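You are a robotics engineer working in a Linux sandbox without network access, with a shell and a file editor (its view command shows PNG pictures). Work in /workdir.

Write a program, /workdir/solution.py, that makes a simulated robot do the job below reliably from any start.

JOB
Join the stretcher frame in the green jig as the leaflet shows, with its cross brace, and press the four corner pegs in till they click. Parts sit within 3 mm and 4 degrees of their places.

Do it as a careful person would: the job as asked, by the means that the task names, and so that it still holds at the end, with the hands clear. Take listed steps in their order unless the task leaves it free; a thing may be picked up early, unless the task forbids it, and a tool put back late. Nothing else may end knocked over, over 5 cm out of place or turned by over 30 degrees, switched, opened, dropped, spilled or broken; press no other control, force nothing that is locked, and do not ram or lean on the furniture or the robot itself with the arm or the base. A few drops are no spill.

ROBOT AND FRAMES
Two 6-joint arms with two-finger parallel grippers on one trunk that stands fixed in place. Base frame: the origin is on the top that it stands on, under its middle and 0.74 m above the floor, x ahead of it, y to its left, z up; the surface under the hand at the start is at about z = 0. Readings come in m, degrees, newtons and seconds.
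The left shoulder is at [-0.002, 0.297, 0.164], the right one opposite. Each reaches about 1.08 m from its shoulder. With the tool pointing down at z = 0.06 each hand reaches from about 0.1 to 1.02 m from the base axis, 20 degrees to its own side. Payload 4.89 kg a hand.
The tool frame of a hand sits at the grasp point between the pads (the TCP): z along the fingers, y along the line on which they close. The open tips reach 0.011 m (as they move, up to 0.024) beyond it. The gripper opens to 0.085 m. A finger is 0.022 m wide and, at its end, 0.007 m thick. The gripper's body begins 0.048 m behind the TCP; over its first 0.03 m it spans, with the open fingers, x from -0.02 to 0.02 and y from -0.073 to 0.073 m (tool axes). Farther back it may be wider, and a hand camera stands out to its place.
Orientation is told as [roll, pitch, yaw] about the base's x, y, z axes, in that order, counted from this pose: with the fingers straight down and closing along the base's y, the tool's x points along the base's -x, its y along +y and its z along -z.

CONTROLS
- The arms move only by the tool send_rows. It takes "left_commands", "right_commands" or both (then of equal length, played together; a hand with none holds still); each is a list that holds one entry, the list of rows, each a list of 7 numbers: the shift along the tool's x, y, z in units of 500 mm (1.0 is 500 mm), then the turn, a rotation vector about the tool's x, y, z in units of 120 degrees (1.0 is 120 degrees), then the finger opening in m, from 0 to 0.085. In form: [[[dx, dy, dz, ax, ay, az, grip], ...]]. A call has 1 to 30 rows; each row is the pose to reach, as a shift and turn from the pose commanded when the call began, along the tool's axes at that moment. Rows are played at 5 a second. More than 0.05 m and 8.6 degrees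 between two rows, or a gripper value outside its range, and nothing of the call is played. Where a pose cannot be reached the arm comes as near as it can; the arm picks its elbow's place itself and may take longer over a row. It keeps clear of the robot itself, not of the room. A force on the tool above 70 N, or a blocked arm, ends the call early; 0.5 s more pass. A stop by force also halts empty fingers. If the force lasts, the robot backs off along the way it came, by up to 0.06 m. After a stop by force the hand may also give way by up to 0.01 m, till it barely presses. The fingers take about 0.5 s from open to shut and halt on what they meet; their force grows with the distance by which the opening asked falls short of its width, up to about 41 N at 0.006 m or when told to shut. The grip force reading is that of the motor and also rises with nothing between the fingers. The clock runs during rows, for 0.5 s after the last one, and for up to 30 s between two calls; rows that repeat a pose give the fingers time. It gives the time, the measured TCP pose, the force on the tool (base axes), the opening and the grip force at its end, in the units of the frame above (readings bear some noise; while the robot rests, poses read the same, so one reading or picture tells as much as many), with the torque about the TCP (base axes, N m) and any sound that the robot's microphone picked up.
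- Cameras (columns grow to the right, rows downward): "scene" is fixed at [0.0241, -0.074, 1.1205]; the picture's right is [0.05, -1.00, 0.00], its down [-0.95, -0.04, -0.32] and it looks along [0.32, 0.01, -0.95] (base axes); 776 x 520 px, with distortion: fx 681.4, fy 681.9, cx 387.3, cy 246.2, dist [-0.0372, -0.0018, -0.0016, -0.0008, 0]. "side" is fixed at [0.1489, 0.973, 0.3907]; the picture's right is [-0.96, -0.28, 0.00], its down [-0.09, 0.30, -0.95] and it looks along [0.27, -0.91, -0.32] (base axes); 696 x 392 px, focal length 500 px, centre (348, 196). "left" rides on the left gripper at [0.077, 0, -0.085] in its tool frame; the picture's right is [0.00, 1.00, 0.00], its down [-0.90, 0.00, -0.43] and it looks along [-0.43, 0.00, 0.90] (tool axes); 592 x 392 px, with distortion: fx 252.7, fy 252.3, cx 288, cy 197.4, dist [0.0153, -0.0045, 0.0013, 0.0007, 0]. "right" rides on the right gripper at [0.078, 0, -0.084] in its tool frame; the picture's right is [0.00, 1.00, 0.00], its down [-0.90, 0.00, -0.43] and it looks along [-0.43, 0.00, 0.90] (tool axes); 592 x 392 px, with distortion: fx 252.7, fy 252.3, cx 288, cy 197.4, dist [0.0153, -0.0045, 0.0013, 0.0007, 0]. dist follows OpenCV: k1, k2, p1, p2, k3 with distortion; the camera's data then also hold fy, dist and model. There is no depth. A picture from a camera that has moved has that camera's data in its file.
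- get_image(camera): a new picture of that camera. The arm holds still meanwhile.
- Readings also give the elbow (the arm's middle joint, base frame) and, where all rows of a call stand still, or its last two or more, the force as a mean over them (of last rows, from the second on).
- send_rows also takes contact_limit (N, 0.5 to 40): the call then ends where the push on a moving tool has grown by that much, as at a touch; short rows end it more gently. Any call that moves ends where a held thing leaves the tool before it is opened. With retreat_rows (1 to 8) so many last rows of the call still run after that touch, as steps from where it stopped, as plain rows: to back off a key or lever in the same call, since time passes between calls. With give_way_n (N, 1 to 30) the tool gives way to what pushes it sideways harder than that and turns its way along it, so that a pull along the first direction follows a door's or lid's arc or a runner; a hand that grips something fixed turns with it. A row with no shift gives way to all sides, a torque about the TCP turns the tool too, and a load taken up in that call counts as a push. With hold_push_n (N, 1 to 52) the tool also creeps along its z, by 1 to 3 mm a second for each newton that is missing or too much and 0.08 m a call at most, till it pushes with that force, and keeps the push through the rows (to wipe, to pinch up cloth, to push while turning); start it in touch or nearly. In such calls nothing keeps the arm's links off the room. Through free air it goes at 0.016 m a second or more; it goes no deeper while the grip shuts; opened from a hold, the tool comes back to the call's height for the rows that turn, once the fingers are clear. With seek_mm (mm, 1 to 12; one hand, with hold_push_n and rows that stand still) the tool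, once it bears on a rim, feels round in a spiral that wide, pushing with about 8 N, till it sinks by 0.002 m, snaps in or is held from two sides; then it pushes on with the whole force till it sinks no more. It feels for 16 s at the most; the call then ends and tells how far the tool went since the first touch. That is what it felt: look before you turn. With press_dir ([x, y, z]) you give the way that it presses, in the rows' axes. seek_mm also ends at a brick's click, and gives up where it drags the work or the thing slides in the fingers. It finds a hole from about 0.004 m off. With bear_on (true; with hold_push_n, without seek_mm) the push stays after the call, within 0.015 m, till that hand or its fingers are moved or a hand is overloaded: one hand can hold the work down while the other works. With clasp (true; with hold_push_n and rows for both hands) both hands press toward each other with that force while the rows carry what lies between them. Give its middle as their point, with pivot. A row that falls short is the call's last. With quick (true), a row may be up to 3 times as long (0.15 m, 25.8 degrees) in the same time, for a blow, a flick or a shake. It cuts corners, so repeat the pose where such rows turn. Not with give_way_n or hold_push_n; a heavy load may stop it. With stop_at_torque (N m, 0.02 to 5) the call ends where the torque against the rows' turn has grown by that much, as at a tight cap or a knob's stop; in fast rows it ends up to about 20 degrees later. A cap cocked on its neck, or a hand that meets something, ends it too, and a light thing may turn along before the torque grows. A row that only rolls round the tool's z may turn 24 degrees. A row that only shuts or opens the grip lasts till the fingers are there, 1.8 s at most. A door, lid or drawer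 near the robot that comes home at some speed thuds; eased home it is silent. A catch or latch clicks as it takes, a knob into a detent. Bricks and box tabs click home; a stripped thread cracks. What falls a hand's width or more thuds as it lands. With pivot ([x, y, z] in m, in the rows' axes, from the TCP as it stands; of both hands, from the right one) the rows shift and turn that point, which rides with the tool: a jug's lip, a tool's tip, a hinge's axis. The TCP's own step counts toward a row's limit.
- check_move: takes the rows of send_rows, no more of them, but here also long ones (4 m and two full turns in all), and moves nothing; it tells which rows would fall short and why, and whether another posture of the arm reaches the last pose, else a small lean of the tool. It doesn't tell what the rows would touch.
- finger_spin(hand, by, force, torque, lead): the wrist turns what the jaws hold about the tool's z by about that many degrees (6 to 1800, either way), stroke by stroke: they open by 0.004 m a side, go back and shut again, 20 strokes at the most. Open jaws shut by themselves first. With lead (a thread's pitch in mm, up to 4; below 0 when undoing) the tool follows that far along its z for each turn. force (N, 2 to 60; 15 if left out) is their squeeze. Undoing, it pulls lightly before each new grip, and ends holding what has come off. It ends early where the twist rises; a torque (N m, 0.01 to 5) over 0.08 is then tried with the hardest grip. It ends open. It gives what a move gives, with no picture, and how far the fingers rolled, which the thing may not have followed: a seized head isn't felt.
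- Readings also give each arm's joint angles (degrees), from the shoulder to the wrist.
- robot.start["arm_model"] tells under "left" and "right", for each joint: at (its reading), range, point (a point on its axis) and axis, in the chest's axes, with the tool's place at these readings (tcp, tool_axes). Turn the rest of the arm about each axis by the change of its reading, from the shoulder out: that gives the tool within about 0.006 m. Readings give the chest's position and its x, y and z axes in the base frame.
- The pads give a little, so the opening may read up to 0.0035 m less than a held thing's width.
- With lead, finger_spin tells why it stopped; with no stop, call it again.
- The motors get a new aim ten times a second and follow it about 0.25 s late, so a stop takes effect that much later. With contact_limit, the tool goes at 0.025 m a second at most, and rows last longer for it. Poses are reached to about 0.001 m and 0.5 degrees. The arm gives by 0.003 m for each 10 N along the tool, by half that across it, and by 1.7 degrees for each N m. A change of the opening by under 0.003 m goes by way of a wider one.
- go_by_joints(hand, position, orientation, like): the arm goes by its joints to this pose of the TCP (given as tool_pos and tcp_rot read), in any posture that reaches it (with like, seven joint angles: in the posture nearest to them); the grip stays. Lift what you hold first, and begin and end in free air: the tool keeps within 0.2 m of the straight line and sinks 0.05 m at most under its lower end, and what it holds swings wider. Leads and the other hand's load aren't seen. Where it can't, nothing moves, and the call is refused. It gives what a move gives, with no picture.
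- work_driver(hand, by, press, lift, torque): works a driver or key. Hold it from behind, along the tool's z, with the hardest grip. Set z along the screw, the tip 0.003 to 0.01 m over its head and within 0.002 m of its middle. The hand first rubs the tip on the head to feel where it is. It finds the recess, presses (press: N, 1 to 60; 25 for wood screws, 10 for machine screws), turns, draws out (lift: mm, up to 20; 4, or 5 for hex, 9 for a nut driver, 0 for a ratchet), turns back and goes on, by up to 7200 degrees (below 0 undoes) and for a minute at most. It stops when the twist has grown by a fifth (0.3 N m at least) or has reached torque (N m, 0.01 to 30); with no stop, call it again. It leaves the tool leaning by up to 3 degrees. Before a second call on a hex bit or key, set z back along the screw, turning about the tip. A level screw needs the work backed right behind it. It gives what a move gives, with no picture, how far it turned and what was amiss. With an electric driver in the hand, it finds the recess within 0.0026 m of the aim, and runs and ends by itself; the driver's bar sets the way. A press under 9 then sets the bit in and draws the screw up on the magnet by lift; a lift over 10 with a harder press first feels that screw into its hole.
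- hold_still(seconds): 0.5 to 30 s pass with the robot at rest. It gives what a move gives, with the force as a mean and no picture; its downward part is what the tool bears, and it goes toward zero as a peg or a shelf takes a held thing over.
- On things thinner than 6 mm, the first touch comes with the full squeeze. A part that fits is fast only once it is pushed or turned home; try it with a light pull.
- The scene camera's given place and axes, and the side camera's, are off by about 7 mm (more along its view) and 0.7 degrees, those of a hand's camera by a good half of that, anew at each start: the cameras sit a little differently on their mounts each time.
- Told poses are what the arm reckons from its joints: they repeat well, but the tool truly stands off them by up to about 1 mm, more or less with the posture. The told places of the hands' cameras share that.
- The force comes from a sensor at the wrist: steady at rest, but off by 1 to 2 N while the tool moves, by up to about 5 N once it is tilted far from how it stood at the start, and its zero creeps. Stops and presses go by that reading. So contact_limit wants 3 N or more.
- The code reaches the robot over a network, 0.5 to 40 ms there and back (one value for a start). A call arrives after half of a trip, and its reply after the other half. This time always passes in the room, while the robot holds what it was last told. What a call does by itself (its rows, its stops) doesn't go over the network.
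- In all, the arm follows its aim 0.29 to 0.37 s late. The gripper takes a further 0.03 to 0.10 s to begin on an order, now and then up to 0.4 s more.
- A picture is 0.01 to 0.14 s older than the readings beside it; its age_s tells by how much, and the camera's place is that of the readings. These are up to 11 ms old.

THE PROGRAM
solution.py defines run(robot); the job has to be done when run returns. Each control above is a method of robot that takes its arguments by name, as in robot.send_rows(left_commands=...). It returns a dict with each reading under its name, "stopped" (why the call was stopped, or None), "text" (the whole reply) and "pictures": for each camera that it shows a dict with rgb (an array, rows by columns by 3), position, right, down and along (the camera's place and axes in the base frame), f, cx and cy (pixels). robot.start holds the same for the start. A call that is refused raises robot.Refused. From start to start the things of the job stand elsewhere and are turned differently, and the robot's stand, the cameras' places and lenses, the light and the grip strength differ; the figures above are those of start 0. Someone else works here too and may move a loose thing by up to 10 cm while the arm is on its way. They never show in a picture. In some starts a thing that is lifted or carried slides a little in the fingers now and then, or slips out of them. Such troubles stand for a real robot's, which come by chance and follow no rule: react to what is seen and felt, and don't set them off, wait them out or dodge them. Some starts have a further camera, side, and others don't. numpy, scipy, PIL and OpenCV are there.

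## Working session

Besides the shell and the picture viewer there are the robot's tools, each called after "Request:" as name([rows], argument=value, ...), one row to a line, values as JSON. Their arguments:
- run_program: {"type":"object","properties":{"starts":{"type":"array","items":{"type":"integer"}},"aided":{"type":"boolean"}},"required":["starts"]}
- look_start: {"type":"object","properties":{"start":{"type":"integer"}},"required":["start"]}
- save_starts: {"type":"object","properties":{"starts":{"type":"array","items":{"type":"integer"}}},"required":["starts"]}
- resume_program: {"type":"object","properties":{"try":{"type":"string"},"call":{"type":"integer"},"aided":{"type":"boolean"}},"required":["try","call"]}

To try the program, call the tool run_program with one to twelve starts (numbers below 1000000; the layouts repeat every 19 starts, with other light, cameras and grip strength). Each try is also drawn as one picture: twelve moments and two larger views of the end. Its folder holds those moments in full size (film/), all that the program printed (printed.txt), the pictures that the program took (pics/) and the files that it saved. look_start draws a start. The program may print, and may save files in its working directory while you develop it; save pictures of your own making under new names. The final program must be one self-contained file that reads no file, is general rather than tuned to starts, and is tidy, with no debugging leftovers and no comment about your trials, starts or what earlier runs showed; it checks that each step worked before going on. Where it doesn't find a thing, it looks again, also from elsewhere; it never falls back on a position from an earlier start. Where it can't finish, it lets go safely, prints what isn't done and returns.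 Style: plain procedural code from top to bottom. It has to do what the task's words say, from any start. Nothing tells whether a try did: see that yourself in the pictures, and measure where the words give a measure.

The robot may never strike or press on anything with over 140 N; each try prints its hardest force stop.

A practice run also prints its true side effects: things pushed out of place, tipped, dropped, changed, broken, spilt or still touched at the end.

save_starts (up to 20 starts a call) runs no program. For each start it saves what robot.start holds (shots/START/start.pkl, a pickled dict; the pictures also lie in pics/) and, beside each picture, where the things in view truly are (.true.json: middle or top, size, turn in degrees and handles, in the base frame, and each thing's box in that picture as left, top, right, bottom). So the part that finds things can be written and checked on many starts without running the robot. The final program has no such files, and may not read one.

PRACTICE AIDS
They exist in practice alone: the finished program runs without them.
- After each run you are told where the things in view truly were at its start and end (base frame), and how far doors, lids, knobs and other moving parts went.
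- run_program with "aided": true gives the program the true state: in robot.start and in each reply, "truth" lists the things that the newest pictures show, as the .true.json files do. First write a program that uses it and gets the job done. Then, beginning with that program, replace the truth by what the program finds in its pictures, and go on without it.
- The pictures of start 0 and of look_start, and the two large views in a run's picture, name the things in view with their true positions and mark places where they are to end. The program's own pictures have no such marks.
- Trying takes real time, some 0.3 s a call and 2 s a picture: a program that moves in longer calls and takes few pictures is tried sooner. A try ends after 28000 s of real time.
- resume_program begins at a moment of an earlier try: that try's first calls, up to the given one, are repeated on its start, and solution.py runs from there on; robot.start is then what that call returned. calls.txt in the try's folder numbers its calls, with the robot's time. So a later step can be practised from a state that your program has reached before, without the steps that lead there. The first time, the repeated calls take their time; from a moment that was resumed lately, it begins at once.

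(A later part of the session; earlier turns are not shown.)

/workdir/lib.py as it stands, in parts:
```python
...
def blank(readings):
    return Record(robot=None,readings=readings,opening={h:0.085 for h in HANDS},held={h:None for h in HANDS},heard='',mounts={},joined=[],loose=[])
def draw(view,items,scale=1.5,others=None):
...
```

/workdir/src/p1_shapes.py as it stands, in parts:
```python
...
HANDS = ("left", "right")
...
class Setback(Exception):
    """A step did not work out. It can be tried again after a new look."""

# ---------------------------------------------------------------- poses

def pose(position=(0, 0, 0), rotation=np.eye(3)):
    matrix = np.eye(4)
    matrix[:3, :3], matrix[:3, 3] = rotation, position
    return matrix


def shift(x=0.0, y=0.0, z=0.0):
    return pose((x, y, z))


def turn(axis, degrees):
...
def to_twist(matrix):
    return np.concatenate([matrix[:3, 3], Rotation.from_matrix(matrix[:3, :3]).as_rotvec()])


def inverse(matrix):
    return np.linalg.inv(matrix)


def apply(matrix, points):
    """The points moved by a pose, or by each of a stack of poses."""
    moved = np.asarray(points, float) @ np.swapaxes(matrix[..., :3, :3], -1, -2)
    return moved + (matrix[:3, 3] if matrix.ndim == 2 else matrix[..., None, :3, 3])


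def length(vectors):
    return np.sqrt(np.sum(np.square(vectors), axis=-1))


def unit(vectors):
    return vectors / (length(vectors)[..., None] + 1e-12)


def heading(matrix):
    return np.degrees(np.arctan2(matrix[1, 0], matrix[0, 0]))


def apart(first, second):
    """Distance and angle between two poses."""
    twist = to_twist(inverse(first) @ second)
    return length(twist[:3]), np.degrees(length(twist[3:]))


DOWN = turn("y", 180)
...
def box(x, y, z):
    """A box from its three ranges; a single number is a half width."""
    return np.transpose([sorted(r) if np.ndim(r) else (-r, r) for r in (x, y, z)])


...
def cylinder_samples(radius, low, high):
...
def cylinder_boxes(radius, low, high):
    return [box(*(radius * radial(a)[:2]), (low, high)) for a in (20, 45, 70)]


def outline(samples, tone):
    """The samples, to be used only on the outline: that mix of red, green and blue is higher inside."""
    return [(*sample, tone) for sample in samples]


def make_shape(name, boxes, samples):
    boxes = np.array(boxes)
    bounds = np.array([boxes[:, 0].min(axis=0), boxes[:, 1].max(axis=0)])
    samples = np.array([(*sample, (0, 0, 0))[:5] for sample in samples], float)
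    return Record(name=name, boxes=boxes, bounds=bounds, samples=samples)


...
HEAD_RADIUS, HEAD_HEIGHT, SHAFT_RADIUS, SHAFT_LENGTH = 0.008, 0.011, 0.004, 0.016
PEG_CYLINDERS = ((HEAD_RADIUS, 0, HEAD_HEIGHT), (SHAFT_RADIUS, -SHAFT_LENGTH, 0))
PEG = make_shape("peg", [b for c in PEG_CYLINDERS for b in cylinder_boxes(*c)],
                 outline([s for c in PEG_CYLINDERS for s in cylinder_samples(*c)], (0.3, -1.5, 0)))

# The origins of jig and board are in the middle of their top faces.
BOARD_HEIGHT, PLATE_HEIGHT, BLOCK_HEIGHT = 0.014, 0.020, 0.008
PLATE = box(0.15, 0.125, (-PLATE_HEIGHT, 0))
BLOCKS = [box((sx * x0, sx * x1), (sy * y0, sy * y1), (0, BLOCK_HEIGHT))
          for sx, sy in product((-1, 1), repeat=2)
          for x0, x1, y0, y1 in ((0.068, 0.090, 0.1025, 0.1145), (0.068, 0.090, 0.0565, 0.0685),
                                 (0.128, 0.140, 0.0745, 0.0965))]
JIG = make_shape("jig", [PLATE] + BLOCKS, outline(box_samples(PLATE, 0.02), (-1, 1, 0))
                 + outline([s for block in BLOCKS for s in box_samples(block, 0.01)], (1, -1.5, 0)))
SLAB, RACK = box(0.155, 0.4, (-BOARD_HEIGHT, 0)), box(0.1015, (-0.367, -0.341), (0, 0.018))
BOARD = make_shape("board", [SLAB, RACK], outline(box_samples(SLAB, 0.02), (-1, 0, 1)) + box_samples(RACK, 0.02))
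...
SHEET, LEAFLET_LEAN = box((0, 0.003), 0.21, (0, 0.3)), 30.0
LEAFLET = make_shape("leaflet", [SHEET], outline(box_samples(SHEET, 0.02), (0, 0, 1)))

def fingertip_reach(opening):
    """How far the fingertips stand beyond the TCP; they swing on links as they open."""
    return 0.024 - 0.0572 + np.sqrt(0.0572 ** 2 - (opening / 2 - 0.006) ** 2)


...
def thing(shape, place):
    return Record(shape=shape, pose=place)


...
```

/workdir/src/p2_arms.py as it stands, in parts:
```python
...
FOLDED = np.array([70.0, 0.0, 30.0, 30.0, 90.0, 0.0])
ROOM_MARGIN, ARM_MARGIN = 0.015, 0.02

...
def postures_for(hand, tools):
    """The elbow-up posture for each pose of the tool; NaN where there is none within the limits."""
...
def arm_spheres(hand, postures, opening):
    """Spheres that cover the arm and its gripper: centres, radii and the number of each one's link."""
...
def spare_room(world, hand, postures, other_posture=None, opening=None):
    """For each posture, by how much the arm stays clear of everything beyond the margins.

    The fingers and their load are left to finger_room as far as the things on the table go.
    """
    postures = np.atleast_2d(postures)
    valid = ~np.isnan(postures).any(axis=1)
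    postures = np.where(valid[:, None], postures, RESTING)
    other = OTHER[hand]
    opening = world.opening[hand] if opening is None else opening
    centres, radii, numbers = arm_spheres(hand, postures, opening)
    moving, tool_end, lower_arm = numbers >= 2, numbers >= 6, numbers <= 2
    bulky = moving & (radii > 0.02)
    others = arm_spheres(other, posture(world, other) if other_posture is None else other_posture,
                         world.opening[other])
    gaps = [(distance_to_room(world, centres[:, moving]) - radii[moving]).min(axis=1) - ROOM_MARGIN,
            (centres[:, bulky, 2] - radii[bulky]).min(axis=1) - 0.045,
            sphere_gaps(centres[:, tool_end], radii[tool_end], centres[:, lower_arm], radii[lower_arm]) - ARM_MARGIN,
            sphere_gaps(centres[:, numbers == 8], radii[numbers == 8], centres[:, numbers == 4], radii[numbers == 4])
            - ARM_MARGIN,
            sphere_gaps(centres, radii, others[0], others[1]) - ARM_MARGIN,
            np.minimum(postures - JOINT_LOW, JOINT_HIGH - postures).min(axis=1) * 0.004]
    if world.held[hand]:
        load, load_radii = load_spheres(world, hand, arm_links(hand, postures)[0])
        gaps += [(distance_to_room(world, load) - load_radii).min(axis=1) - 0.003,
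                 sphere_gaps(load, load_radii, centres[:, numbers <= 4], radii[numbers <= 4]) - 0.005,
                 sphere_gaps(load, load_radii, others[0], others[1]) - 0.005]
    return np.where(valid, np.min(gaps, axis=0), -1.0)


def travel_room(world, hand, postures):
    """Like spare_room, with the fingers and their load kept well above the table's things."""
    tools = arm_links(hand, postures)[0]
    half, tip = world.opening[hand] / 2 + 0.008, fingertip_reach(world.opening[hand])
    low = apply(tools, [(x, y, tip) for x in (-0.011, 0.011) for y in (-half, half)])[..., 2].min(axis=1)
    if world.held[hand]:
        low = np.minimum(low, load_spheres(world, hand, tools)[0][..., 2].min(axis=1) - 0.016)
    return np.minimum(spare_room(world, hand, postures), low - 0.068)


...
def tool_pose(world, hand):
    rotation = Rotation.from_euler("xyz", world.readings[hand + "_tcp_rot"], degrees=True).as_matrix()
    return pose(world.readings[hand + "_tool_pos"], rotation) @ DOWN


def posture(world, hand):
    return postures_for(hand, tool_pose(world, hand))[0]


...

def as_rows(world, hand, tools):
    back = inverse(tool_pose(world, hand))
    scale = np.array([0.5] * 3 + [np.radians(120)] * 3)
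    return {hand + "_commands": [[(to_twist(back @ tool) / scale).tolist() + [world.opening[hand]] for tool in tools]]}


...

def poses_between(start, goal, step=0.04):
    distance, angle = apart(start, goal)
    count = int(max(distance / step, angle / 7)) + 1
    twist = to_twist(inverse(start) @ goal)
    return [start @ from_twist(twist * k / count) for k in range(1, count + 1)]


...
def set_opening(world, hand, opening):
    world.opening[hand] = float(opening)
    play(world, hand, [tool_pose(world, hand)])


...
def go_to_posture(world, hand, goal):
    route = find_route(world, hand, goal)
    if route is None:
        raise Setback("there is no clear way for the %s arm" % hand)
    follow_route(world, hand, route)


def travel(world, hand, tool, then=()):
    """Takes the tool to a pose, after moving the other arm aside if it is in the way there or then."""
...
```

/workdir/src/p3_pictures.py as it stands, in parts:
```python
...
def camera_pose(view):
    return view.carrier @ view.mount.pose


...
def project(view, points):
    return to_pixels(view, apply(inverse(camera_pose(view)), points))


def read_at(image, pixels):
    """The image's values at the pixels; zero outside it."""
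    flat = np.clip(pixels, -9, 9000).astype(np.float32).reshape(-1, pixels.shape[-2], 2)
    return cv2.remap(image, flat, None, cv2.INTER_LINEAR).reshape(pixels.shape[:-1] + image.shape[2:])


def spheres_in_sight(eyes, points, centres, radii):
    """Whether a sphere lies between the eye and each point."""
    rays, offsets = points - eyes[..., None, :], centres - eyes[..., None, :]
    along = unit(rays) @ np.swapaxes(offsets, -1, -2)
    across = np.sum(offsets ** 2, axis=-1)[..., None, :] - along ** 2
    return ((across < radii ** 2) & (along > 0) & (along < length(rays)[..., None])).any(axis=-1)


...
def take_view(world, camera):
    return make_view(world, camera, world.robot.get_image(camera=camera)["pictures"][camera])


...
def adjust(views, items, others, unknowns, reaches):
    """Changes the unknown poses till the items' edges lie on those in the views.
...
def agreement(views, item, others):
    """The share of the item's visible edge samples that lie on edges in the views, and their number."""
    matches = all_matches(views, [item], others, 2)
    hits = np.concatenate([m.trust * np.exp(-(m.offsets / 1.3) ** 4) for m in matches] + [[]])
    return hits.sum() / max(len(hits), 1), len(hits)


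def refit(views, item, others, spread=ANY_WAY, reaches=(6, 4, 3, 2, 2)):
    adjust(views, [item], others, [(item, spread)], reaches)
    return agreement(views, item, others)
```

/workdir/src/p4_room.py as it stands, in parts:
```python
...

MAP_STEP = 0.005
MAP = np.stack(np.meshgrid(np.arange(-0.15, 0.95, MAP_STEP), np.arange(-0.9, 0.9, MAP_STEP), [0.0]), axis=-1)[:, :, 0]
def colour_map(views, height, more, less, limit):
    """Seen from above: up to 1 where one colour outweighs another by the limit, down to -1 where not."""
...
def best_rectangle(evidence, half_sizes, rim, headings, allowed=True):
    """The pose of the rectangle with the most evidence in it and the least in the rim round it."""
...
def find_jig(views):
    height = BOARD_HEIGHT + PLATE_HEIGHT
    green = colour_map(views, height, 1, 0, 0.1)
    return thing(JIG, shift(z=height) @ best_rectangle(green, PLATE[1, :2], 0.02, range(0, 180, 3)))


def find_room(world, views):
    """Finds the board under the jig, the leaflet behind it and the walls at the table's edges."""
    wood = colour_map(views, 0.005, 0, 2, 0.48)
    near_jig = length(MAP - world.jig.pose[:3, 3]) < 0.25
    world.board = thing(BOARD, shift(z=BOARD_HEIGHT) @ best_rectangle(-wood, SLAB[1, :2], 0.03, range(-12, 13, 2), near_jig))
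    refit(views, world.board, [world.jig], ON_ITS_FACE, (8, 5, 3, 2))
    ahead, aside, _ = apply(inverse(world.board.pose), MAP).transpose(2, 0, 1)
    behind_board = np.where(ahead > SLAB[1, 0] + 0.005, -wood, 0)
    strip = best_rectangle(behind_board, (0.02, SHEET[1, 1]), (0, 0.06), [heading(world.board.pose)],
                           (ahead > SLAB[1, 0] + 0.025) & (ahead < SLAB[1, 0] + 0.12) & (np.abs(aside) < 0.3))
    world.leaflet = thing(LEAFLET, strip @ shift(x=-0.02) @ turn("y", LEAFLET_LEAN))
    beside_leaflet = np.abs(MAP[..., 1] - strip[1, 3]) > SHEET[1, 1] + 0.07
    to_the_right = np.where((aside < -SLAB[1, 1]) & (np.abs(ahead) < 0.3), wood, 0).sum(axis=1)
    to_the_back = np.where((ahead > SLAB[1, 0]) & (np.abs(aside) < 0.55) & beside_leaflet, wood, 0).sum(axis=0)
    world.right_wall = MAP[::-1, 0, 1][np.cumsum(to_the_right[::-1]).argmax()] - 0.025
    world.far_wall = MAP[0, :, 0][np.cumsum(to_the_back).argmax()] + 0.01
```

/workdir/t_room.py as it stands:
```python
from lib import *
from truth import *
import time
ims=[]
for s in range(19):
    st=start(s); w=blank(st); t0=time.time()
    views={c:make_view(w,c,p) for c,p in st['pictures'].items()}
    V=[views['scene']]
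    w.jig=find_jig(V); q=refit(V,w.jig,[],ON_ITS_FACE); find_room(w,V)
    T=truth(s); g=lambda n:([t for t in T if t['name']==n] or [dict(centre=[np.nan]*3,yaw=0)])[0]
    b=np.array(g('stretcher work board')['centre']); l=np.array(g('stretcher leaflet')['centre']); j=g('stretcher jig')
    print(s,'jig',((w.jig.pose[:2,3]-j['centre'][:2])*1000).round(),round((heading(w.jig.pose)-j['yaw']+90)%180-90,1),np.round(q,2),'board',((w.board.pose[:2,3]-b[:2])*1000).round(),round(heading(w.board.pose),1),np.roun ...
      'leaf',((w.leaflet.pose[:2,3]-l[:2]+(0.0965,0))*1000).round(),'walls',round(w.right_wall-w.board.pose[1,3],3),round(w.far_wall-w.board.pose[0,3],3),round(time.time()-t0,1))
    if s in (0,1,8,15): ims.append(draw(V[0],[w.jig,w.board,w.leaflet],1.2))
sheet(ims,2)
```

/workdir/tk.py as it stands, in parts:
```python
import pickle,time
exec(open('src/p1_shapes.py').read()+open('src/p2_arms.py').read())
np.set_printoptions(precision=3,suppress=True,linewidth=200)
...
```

```bash
cd /workdir; python3 - <<'E'
s=open('src/p1_shapes.py').read()
s=s.replace('''PEG_CYLINDERS = ((HEAD_RADIUS, 0, HEAD_HEIGHT), (SHAFT_RADIUS, -SHAFT_LENGTH, 0))
PEG = make_shape("peg", [b for c in PEG_CYLINDERS for b in cylinder_boxes(*c)],
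                 outline([s for c in PEG_CYLINDERS for s in cylinder_samples(*c)], (0.3, -1.5, 0)))
''','''PEG = make_shape("peg", cylinder_boxes(0.0079, 0, HEAD_HEIGHT) + cylinder_boxes(0.0036, -SHAFT_LENGTH, 0),
                 outline(cylinder_samples(0.0079, 0, 0.0106) + cylinder_samples(0.0036, -0.015, 0), (0.3, -1.5, 0)))
''')
s=s.replace("0.014, 0.020, 0.008\n","0.014, 0.020, 0.0075\n").replace("PLATE = box(0.15, 0.125,","PLATE = box(0.1492, 0.1244,")
s=s.replace('''((0.068, 0.090, 0.1025, 0.1145), (0.068, 0.090, 0.0565, 0.0685),
                                 (0.128, 0.140, 0.0745, 0.0965))''','''((0.0681, 0.0901, 0.1021, 0.1151), (0.0681, 0.0901, 0.0564, 0.0689),
                                 (0.1278, 0.1406, 0.0739, 0.0971))''')
s=s.replace("(-0.367, -0.341)","(-0.3747, -0.3487)")
open('src/p1_shapes.py','w').write(s)
s=open('src/p2_arms.py').read()
s=s.replace('''def travel_room(world, hand, postures):''','''def travel_room(world, hand, postures, other_posture=None):''').replace("np.minimum(spare_room(world, hand, postures), low","np.minimum(spare_room(world, hand, postures, other_posture), low")
s=s.replace("min(axis=1) - ROOM_MARGIN,","min(axis=1) - world.room_margin,").replace("ROOM_MARGIN, ARM_MARGIN = 0.015, 0.02","ARM_MARGIN = 0.02")
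open('src/p2_arms.py','w').write(s)
s=open('src/p4_room.py').read()
a=s.index('def find_room')
s=s[:a]+'''def find_room(world, views):
    """Finds the board under the jig, the leaflet behind it and the walls at the table's edges."""
    wood = colour_map(views, 0.005, 0, 2, 0.48)
    grey = cv2.morphologyEx(-wood, cv2.MORPH_CLOSE, np.ones((9, 9)))
    near_jig = length(MAP - world.jig.pose[:3, 3]) < 0.25
    slab = best_rectangle(grey, SLAB[1, :2], 0.03, range(-12, 13, 2), near_jig)
    world.board = thing(BOARD, shift(z=BOARD_HEIGHT) @ slab)
    refit(views, world.board, [world.jig], ON_ITS_FACE, (8, 5, 3, 2))

    ahead, aside, _ = apply(inverse(world.board.pose), MAP).transpose(2, 0, 1)
    behind = ahead - SLAB[1, 0]
    strip = best_rectangle(np.where(behind > 0.005, -wood, 0) * np.exp(-5 * behind), (0.02, SHEET[1, 1]), (0, 0.06),
                           [heading(world.board.pose)], (behind > 0.03) & (behind < 0.12) & (np.abs(aside) < 0.3))
    world.leaflet = thing(LEAFLET, strip @ shift(x=-0.02) @ turn("y", LEAFLET_LEAN))
    refit(views, world.leaflet, [world.board, world.jig], np.array([0.005, 0.01, 0.005, 0.01, 0.01, 0.02]))

    beside_leaflet = np.abs(MAP[..., 1] - strip[1, 3]) > SHEET[1, 1] + 0.07
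    to_the_right = np.where((aside < -SLAB[1, 1]) & (np.abs(ahead) < 0.3), wood, 0).sum(axis=1)
    to_the_back = np.where((behind > 0) & (np.abs(aside) < 0.55) & beside_leaflet, wood, 0).sum(axis=0)
    world.right_wall = MAP[::-1, 0, 1][np.cumsum(to_the_right[::-1]).argmax()] - 0.025
    world.far_wall = MAP[0, :, 0][np.cumsum(to_the_back).argmax()] + 0.01


VIEW_TURNS = np.array([turn("z", yaw) @ turn("y", pitch) @ turn("x", roll) @ DOWN for yaw, pitch, roll in
                       product(range(0, 360, 15), (-30, -15, 0, 15, 30, 45), (-25, 0, 25))])


def viewpoints(world, hand, points, distance, earlier):
    """Poses of the tool from which its camera sees the points, each with its worth."""
    mount = world.mounts[hand].pose
    aim = apply(mount, distance * unit(np.array([0, -0.27, 1])))
    tools = pose(points.mean(axis=0)) @ VIEW_TURNS @ pose(-aim)
    postures = postures_for(hand, tools)
    tools, postures = (each[~np.isnan(postures).any(axis=1)] for each in (tools, postures))
    if not len(tools):
        return []
    cameras = tools @ mount
    x, y, z = apply(inverse(cameras), points).transpose(2, 0, 1)
    centres, radii, numbers = arm_spheres(hand, postures, WIDE_OPEN)
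    seen = (np.abs(x) < 1.05 * z) & (y > -0.7 * z) & (y < 0.1 * z)
    seen &= ~spheres_in_sight(cameras[:, :3, 3], points, centres[:, numbers < 6], radii[numbers < 6])
    sight = unit(cameras[:, None, :3, 3] - points)
    gain, turned = np.ones(seen.shape), np.ones(len(tools))
    for view in earlier:
        change = length(sight - unit(camera_pose(view)[:3, 3] - points))
        gain = np.minimum(gain, np.where(read_at(view.free, project(view, points)) > 0.5, change, 1).clip(max=1))
        turned = np.minimum(turned, length(cameras[:, :3, 0] - camera_pose(view)[:3, 0]) / 1.4)
    gain = np.minimum(gain, 0.6) + 0.4 * (gain == 1)
    effort = np.abs(postures - posture(world, hand)) @ (1, 1, 1, 0.5, 0.5, 0.2)
    worth = (seen * gain * np.minimum(sight[..., 2] + 0.15, 1)).mean(axis=1) + 0.15 * turned - 0.0005 * effort
    usable = travel_room(world, hand, postures, FOLDED) > 0.004
    return [(value, hand, tool) for value, tool in zip(worth[usable], tools[usable])]


def look_at(world, points, distance, earlier=(), hands=HANDS):
    """A picture that shows many of the points, and from another side than the earlier ones."""
    options = [(value - 0.3 * extra, hand, tool) for hand in hands if not world.held[hand] for extra in (0, 0.07, 0.15)
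               for value, _, tool in viewpoints(world, hand, points, distance + extra, earlier)]
    for _, hand, tool in sorted(options, key=lambda option: -option[0])[:60:4]:
        try:
            travel(world, hand, tool)
        except NoWay:
            continue
        if world.opening[hand] < WIDE_OPEN:
            set_opening(world, hand, WIDE_OPEN)
        return take_view(world, hand)
    raise Setback("no camera gets a view of that place")


def patch(centre, half_x, half_y):
    """A grid of points round the origin of a pose."""
    return apply(centre, [(x, y, 0) for x in np.linspace(-half_x, half_x, 6) for y in np.linspace(-half_y, half_y, 6)])


def calibrate(world, hand):
    """Finds how the hand's camera sits on its mount, from pictures of the jig."""
    told, views = world.mounts[hand].pose, []
    for distance in (0.3, 0.2, 0.24, 0.16, 0.2, 0.28, 0.18, 0.24):
        views.append(look_at(world, patch(world.jig.pose, 0.14, 0.115), distance, views, [hand]))
        if agreement(views[-1:], world.jig, [])[0] < 0.3 and len(views) in (1, 5):
            views, world.jig = views[-1:], find_jig(views[-1:])
        world.mounts[hand].pose = told
        adjust(views, [world.jig], [], [(world.jig, ON_ITS_FACE), (world.mounts[hand], MOUNT_SPREAD)],
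               (20, 14, 9, 6, 4, 3, 2, 2))
        if len(views) >= 4 and min(agreement([view], world.jig, [])[0] for view in views) > 0.55:
            return views
    raise Setback("the %s camera does not show the jig clearly" % hand)


def learn_the_room(world):
    """Finds the fixed things roughly, calibrates the cameras, and finds them again exactly."""
    first = {camera: make_view(world, camera, picture) for camera, picture in world.readings["pictures"].items()}
    world.jig, world.room_margin = find_jig([first["scene"]]), 0.035
    find_room(world, [first["scene"]])
    views = calibrate(world, "left") + calibrate(world, "right")
    adjust(views, [world.jig], [], [(world.jig, ON_ITS_FACE)] + [(world.mounts[hand], MOUNT_SPREAD) for hand in HANDS], (3, 2, 2))
    overview = [first["scene"], take_view(world, "scene")]
    world.mounts["scene"].pose = world.jig.pose @ inverse(nearest_turn(find_jig(overview).pose, world.jig.pose)) @ world.mounts["scene"].pose
    adjust(overview, [world.jig], [], [(world.mounts["scene"], MOUNT_SPREAD * 2)], (6, 4, 3, 2))
    find_room(world, overview + views)
    adjust(overview, [world.jig, world.board], [world.jig], [(world.mounts["scene"], MOUNT_SPREAD * 2)], (6, 4, 3, 2))
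    world.room_margin = 0.015
    return views + overview[1:]


def nearest_turn(place, like):
    """The pose, or the same turned half round, whichever is more like the other."""
    return place if place[:3, 0] @ like[:3, 0] > 0 else place @ turn("z", 180)


'''
s=s.replace("MAP_STEP = 0.005","MOUNT_SPREAD = np.array([0.005, 0.005, 0.005, 0.008, 0.008, 0.008])\nMAP_STEP = 0.005")
open('src/p4_room.py','w').write(s)
s=open('src/p1_shapes.py').read()
s=s.replace('''

# ---------------------------------------------------------------- poses''','''

class NoWay(Setback):
    """An arm has no clear way to where it should go, and has not moved."""


# ---------------------------------------------------------------- poses''')
s=s.replace('''def fingertip_reach''','''WIDE_OPEN = 0.085


def fingertip_reach''')
open('src/p1_shapes.py','w').write(s)
s=open('src/p2_arms.py').read()
s=s.replace('raise Setback("there is no clear way','raise NoWay("there is no clear way')
open('src/p2_arms.py','w').write(s)
E
cat > dbg_common.py <<'E'

# ======== development only
import pickle as _pk, time as _tm
np.set_printoptions(precision=4,suppress=True,linewidth=200)
_LOG=[]
_make_view=make_view
def make_view(world,camera,picture):
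    v=_make_view(world,camera,picture); v.number=len(_LOG)
    _LOG.append(dict(cam=camera,pic={k:x for k,x in picture.items() if k!='rgb'},png=cv2.imencode('.png',np.asarray(picture['rgb']))[1].tobytes(),rd={k:x for k,x in world.readings.items() if k not in('pictures','arm_model','text')}))
    return v
E
cat > explore1.py <<'E'
def run(robot):
    world=Record(robot=robot,readings=robot.start,opening={h:WIDE_OPEN for h in HANDS},held={h:None for h in HANDS},heard='',mounts={},joined=[],loose=[])
    t0=_tm.process_time()
    try:
        views=learn_the_room(world)
        print('jig',world.jig.pose[:3,3],heading(world.jig.pose),[round(agreement([v],world.jig,[])[0],2) for v in views])
        print('board',world.board.pose[:3,3],heading(world.board.pose),'leaflet',world.leaflet.pose[:3,3],'walls',world.right_wall,world.far_wall,'t',world.readings['t'],'cpu',_tm.process_time()-t0)
        n=len(_LOG)
        for x,y,hx,hy in ((0,-0.38,0.22,0.2),(-0.2,-0.2,0.09,0.2),(0.12,-0.38,0.14,0.2),(0,0.38,0.22,0.2),(-0.2,0.15,0.09,0.15)):
            P=patch(world.board.pose@shift(x,y),hx,hy)
            for k in range(2):
                views.append(look_at(world,P,0.3,[v for v in views if v.camera!='scene']))
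                print('look',x,y,views[-1].camera,camera_pose(views[-1])[:3,3],posture(world,views[-1].camera).round(),world.readings['t'])
        take_view(world,'scene')
    finally:
        world.robot=None; world.readings=None
        _pk.dump((_LOG,{k:m.pose for k,m in world.mounts.items()},{k:getattr(world,k).pose for k in('jig','board','leaflet')},world.right_wall,world.far_wall),open('log.pkl','wb'))
        print('cpu',_tm.process_time()-t0)
E
cat src/p*.py dbg_common.py explore1.py > solution.py; sed -i 's/loose=\[\])/loose=[],room_margin=0.015)/' lib.py; python3 t_room.py | cut -c1-150
```

```text
0 jig [ 1. -5.] 0.0 [  0.46 202.  ] board [-4. -0.] 0.1 [  0.61 172.  ] leaf [ 5. -4.] walls -0.648 0.375 0.7
1 jig [  1. -14.] -0.5 [  0.96 200.  ] board [  1. -14.] -0.6 [  0.86 171.  ] leaf [  1. -15.] walls -0.649 0.385 1.0
2 jig [  7. -26.] -0.2 [  0.96 201.  ] board [  8. -26.] -0.1 [  0.8 179. ] leaf [  9. -27.] walls -0.652 0.383 0.7
3 jig [-2. 14.] 0.3 [  0.91 202.  ] board [nan nan] 0.1 [  0.83 189.  ] leaf [nan nan] walls -0.646 0.383 0.7
4 jig [7. 6.] -0.4 [  0.96 202.  ] board [7. 6.] -0.4 [  0.92 183.  ] leaf [7. 5.] walls -0.644 0.374 0.8
5 jig [10. 10.] -0.0 [  0.92 202.  ] board [11. 10.] -0.0 [  0.81 159.  ] leaf [ 9. 12.] walls -0.648 0.38 0.8
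6 jig [12.  4.] 0.3 [  0.79 202.  ] board [10.  0.] -0.3 [  0.73 173.  ] leaf [8. 2.] walls -0.648 0.381 0.7
7 jig [-4.  0.] 0.1 [  0.97 202.  ] board [-4.  0.] 0.5 [  0.88 152.  ] leaf [-2. -1.] walls -0.653 0.375 0.7
8 jig [-12.  -3.] 0.0 [  0.97 202.  ] board [-13.  -3.] -0.3 [  0.8 139. ] leaf [-10.  -4.] walls -0.645 0.374 0.7
9 jig [ 2. -2.] -1.0 [  0.96 202.  ] board [ 2. -1.] -1.0 [  0.92 184.  ] leaf [ 2. -4.] walls -0.647 0.374 0.7
10 jig [-1.  3.] 0.1 [  0.95 202.  ] board [-1.  5.] 0.1 [  0.85 180.  ] leaf [0. 5.] walls -0.643 0.377 0.7
11 jig [16.  1.] 0.2 [  0.93 202.  ] board [15.  0.] 0.1 [  0.91 178.  ] leaf [15.  1.] walls -0.648 0.386 0.8
12 jig [12. 11.] 0.5 [  0.88 194.  ] board [11. 10.] 0.2 [  0.75 166.  ] leaf [11. 12.] walls -0.648 0.385 0.7
13 jig [ 6. 15.] 0.0 [  0.96 202.  ] board [ 6. 14.] -0.1 [  0.88 173.  ] leaf [ 6. 15.] walls -0.647 0.38 0.7
14 jig [13. 12.] -0.1 [  0.95 202.  ] board [14. 11.] -0.2 [  0.87 188.  ] leaf [14. 14.] walls -0.654 0.382 0.7
15 jig [-9. -7.] -0.5 [  0.9 202. ] board [-10.  -5.] -0.9 [  0.87 157.  ] leaf [-9. -9.] walls -0.648 0.371 0.7
16 jig [  3. -15.] 0.5 [  0.95 202.  ] board [  4. -17.] 0.5 [  0.82 144.  ] leaf [  3. -16.] walls -0.656 0.382 0.7
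17 jig [-4.  6.] 0.7 [  0.98 202.  ] board [-4.  6.] 0.7 [  0.97 169.  ] leaf [-4.  8.] walls -0.649 0.385 0.7
18 jig [-7.  4.] 0.0 [  0.92 202.  ] board [-8.  6.] -0.4 [  0.77 153.  ] leaf [-5.  5.] walls -0.649 0.374 0.7
```

Request:
run_program(starts=[0,12])

```text
start 0: the program crashed; ended at 58 s after 23 calls; force stops 0; side effects: none; picture: runs/006_start0/film.png
truly, at the start (base frame, m): stretcher jig middle [0.359, 0.048, 0.028], turned -90.0 degrees; long stretcher bar middle [0.359, 0.25, 0.023], turned 0.0 degrees; short stretcher bar middle [0.337, -0.227, 0.023], turned -158.0 degrees; long stretcher bar middle [0.292, 0.309, 0.023], turned 178.0 degrees; short stretcher bar middle [0.451, -0.409, 0.009], turned 165.0 degrees; cross brace middle [0.428, 0.478, 0.011], turned -6.0 degrees; corner peg middle [0.536, -0.336, 0.014], turned -52.0 degrees; corner peg middle [0.174, -0.255, 0.014], turned -154.0 degrees; corner peg middle [0.171, -0.176, 0.014], turned -147.0 degrees; corner peg middle [0.306, -0.393, 0.014], turned -133.0 degrees; stretcher leaflet middle [0.632, 0.051, 0.133], turned -91.0 degrees; stretcher work board middle [0.359, 0.048, 0.016], turned -90.0 degrees
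truly, at the end (base frame, m): stretcher jig middle [0.359, 0.048, 0.028], turned -90.0 degrees; long stretcher bar middle [0.359, 0.25, 0.023], turned 0.0 degrees; short stretcher bar middle [0.337, -0.227, 0.023], turned -158.0 degrees; long stretcher bar middle [0.292, 0.309, 0.023], turned 178.0 degrees; short stretcher bar middle [0.451, -0.409, 0.009], turned 165.0 degrees; cross brace middle [0.428, 0.478, 0.011], turned -6.0 degrees; corner peg middle [0.536, -0.336, 0.014], turned -52.0 degrees; corner peg middle [0.174, -0.255, 0.014], turned -154.0 degrees; corner peg middle [0.171, -0.176, 0.014], turned -147.0 degrees; corner peg middle [0.306, -0.393, 0.014], turned -133.0 degrees; stretcher work board middle [0.359, 0.048, 0.016], turned -90.0 degrees; stretcher leaflet middle [0.632, 0.051, 0.133], turned -91.0 degrees
cpu 2.417561472
Traceback (most recent call last):
  File "solution.py", line 878, in run
    views=learn_the_room(world)
  File "solution.py", line 848, in learn_the_room
    views = calibrate(world, "left") + calibrate(world, "right")
                                       ~~~~~~~~~^^^^^^^^^^^^^^^^
  File "solution.py", line 832, in calibrate
    views.append(look_at(world, patch(world.jig.pose, 0.14, 0.115), distance, views, [hand]))
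                 ~~~~~~~^^^^^^^^^^^^^^^^^^^^^^^^^^^^^^^^^^^^^^^^^^^^^^^^^^^^^^^^^^^^^^^^^^^^
  File "solution.py", line 814, in look_at
    travel(world, hand, tool)
    ~~~~~~^^^^^^^^^^^^^^^^^^^
  File "solution.py", line 534, in travel
    go_to_posture(world, other, aside)
    ~~~~~~~~~~~~~^^^^^^^^^^^^^^^^^^^^^
  File "solution.py", line 522, in go_to_posture
    follow_route(world, hand, route)
    ~~~~~~~~~~~~^^^^^^^^^^^^^^^^^^^^
  File "solution.py", line 514, in follow_route
    if play(world, hand, kept[1:]) or apart(tool_pose(world, hand), tools[-1])[0] > 0.006:
       ~~~~^^^^^^^^^^^^^^^^^^^^^^^
  File "solution.py", line 444, in play
    world.readings = world.robot.send_rows(**as_rows(world, hand, tools[:count]), **options)
                     ~~~~~~~~~~~~~~~~~~~~~^^^^^^^^^^^^^^^^^^^^^^^^^^^^^^^^^^^^^^^^^^^^^^^^^^
Refused: row 1 steps farther than a row can; nothing moved

start 12: the program ran to its end; ended at 154 s after 62 calls; force stops 0; side effects: none; picture: runs/006_start12/film.png
truly, at the start (base frame, m): stretcher jig middle [0.355, -0.068, 0.028], turned -90.0 degrees; long stretcher bar middle [0.359, 0.15, 0.023], turned 0.0 degrees; short stretcher bar middle [0.285, -0.286, 0.023], turned 4.0 degrees; long stretcher bar middle [0.359, 0.218, 0.023], turned 0.0 degrees; short stretcher bar middle [0.518, -0.472, 0.016], turned 69.0 degrees; cross brace middle [0.323, 0.311, 0.023], turned -162.0 degrees; corner peg middle [0.276, -0.355, 0.028], turned 120.0 degrees; corner peg middle [0.406, -0.371, 0.028], turned -83.0 degrees; corner peg middle [0.144, -0.128, 0.014], turned 171.0 degrees; corner peg middle [0.327, -0.475, 0.014], turned -130.0 degrees; stretcher leaflet middle [0.627, -0.052, 0.133], turned -90.0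 degrees; stretcher work board middle [0.359, -0.052, 0.016], turned -90.0 degrees
truly, at the end (base frame, m): stretcher jig middle [0.355, -0.068, 0.028], turned -90.0 degrees; long stretcher bar middle [0.359, 0.15, 0.023], turned 0.0 degrees; short stretcher bar middle [0.285, -0.286, 0.023], turned 4.0 degrees; long stretcher bar middle [0.359, 0.218, 0.023], turned 0.0 degrees; short stretcher bar middle [0.518, -0.472, 0.016], turned 69.0 degrees; cross brace middle [0.323, 0.311, 0.023], turned -162.0 degrees; corner peg middle [0.276, -0.355, 0.028], turned 120.0 degrees; corner peg middle [0.406, -0.371, 0.028], turned -83.0 degrees; corner peg middle [0.144, -0.128, 0.014], turned 171.0 degrees; corner peg middle [0.327, -0.475, 0.014], turned -130.0 degrees; stretcher work board middle [0.359, -0.052, 0.016], turned -90.0 degrees
jig [ 0.3551 -0.0679  0.034 ] 90.38164317582428 [np.float64(0.97), np.float64(0.91), np.float64(0.97), np.float64(0.92), np.float64(0.97), np.float64(0.95), np.float64(0.97), np.float64(0.92), np.float64(0.96)]
board [ 0.3592 -0.0515  0.014 ] -0.01983962382779684 leaflet [ 0.5304 -0.0518  0.0051] walls -0.6849999999999998 0.7350000000000008 t 78.3 cpu 3.835771106
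look 0 -0.38 right [ 0.4101 -0.617   0.421 ] [ -47.  -17.  100.   69.   83. -153.] 83.0
look 0 -0.38 right [ 0.3027 -0.3736  0.4572] [-28. -31. 107.  76.  90.  17.] 89.6
look -0.2 -0.2 left [ 0.0287 -0.2531  0.2851] [ 78.  25.  79. 107. 104.  78.] 102.4
look -0.2 -0.2 left [ 0.0276 -0.0222  0.3782] [ 67. -14. 117. 132.  86.  50.] 105.0
look 0.12 -0.38 right [ 0.6467 -0.3356  0.422 ] [ -6.   9.  76.  73.  99. 144.] 119.9
look 0.12 -0.38 right [ 0.4555 -0.2439  0.4228] [ 15.   6.  85.  76. 115.   1.] 127.6
look 0 0.38 left [0.4245 0.571  0.3877] [-52.   5.  96.  58.  74.  16.] 134.4
look 0 0.38 left [0.3009 0.2674 0.456 ] [ -7. -28. 107.  78.  90.  38.] 137.7
look -0.2 0.15 right [0.0371 0.2235 0.2591] [ 79.  32.  68.  77. 108.  86.] 150.7
look -0.2 0.15 right [0.187  0.1071 0.3829] [55. 14. 81. 83. 81. 39.] 153.4
cpu 6.561765496
```

```bash
cd /workdir; python3 - <<'E'
s=open('src/p2_arms.py').read()
a=s.index('def as_rows'); b=s.index('def poses_between')
s=s[:a]+'''def as_rows(world, hand, start, tools):
    scale = np.array([0.5] * 3 + [np.radians(120)] * 3)
    rows = [(to_twist(inverse(start) @ tool) / scale).tolist() + [world.opening[hand]] for tool in tools]
    return {hand + "_commands": [rows]}


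def play(world, hand, tools, **options):
    """Moves the tool through the poses and lets it settle. Tells whether it was stopped."""
    start, tools = tool_pose(world, hand), list(tools) + [tools[-1]] * 2
    while tools:
        count = len(tools) if len(tools) <= 20 else 18
        world.readings = world.robot.send_rows(**as_rows(world, hand, start, tools[:count]), **options)
        world.heard += str(world.readings.get("heard", ""))
        start, tools = tools[count - 1], tools[count:]
        if world.readings["stopped"] or apart(tool_pose(world, hand), start)[0] > 0.012:
            return True
    return False


'''+s[b:]
open('src/p2_arms.py','w').write(s)
E
cat src/p*.py dbg_common.py explore1.py > solution.py
```

```text
(no output)
```

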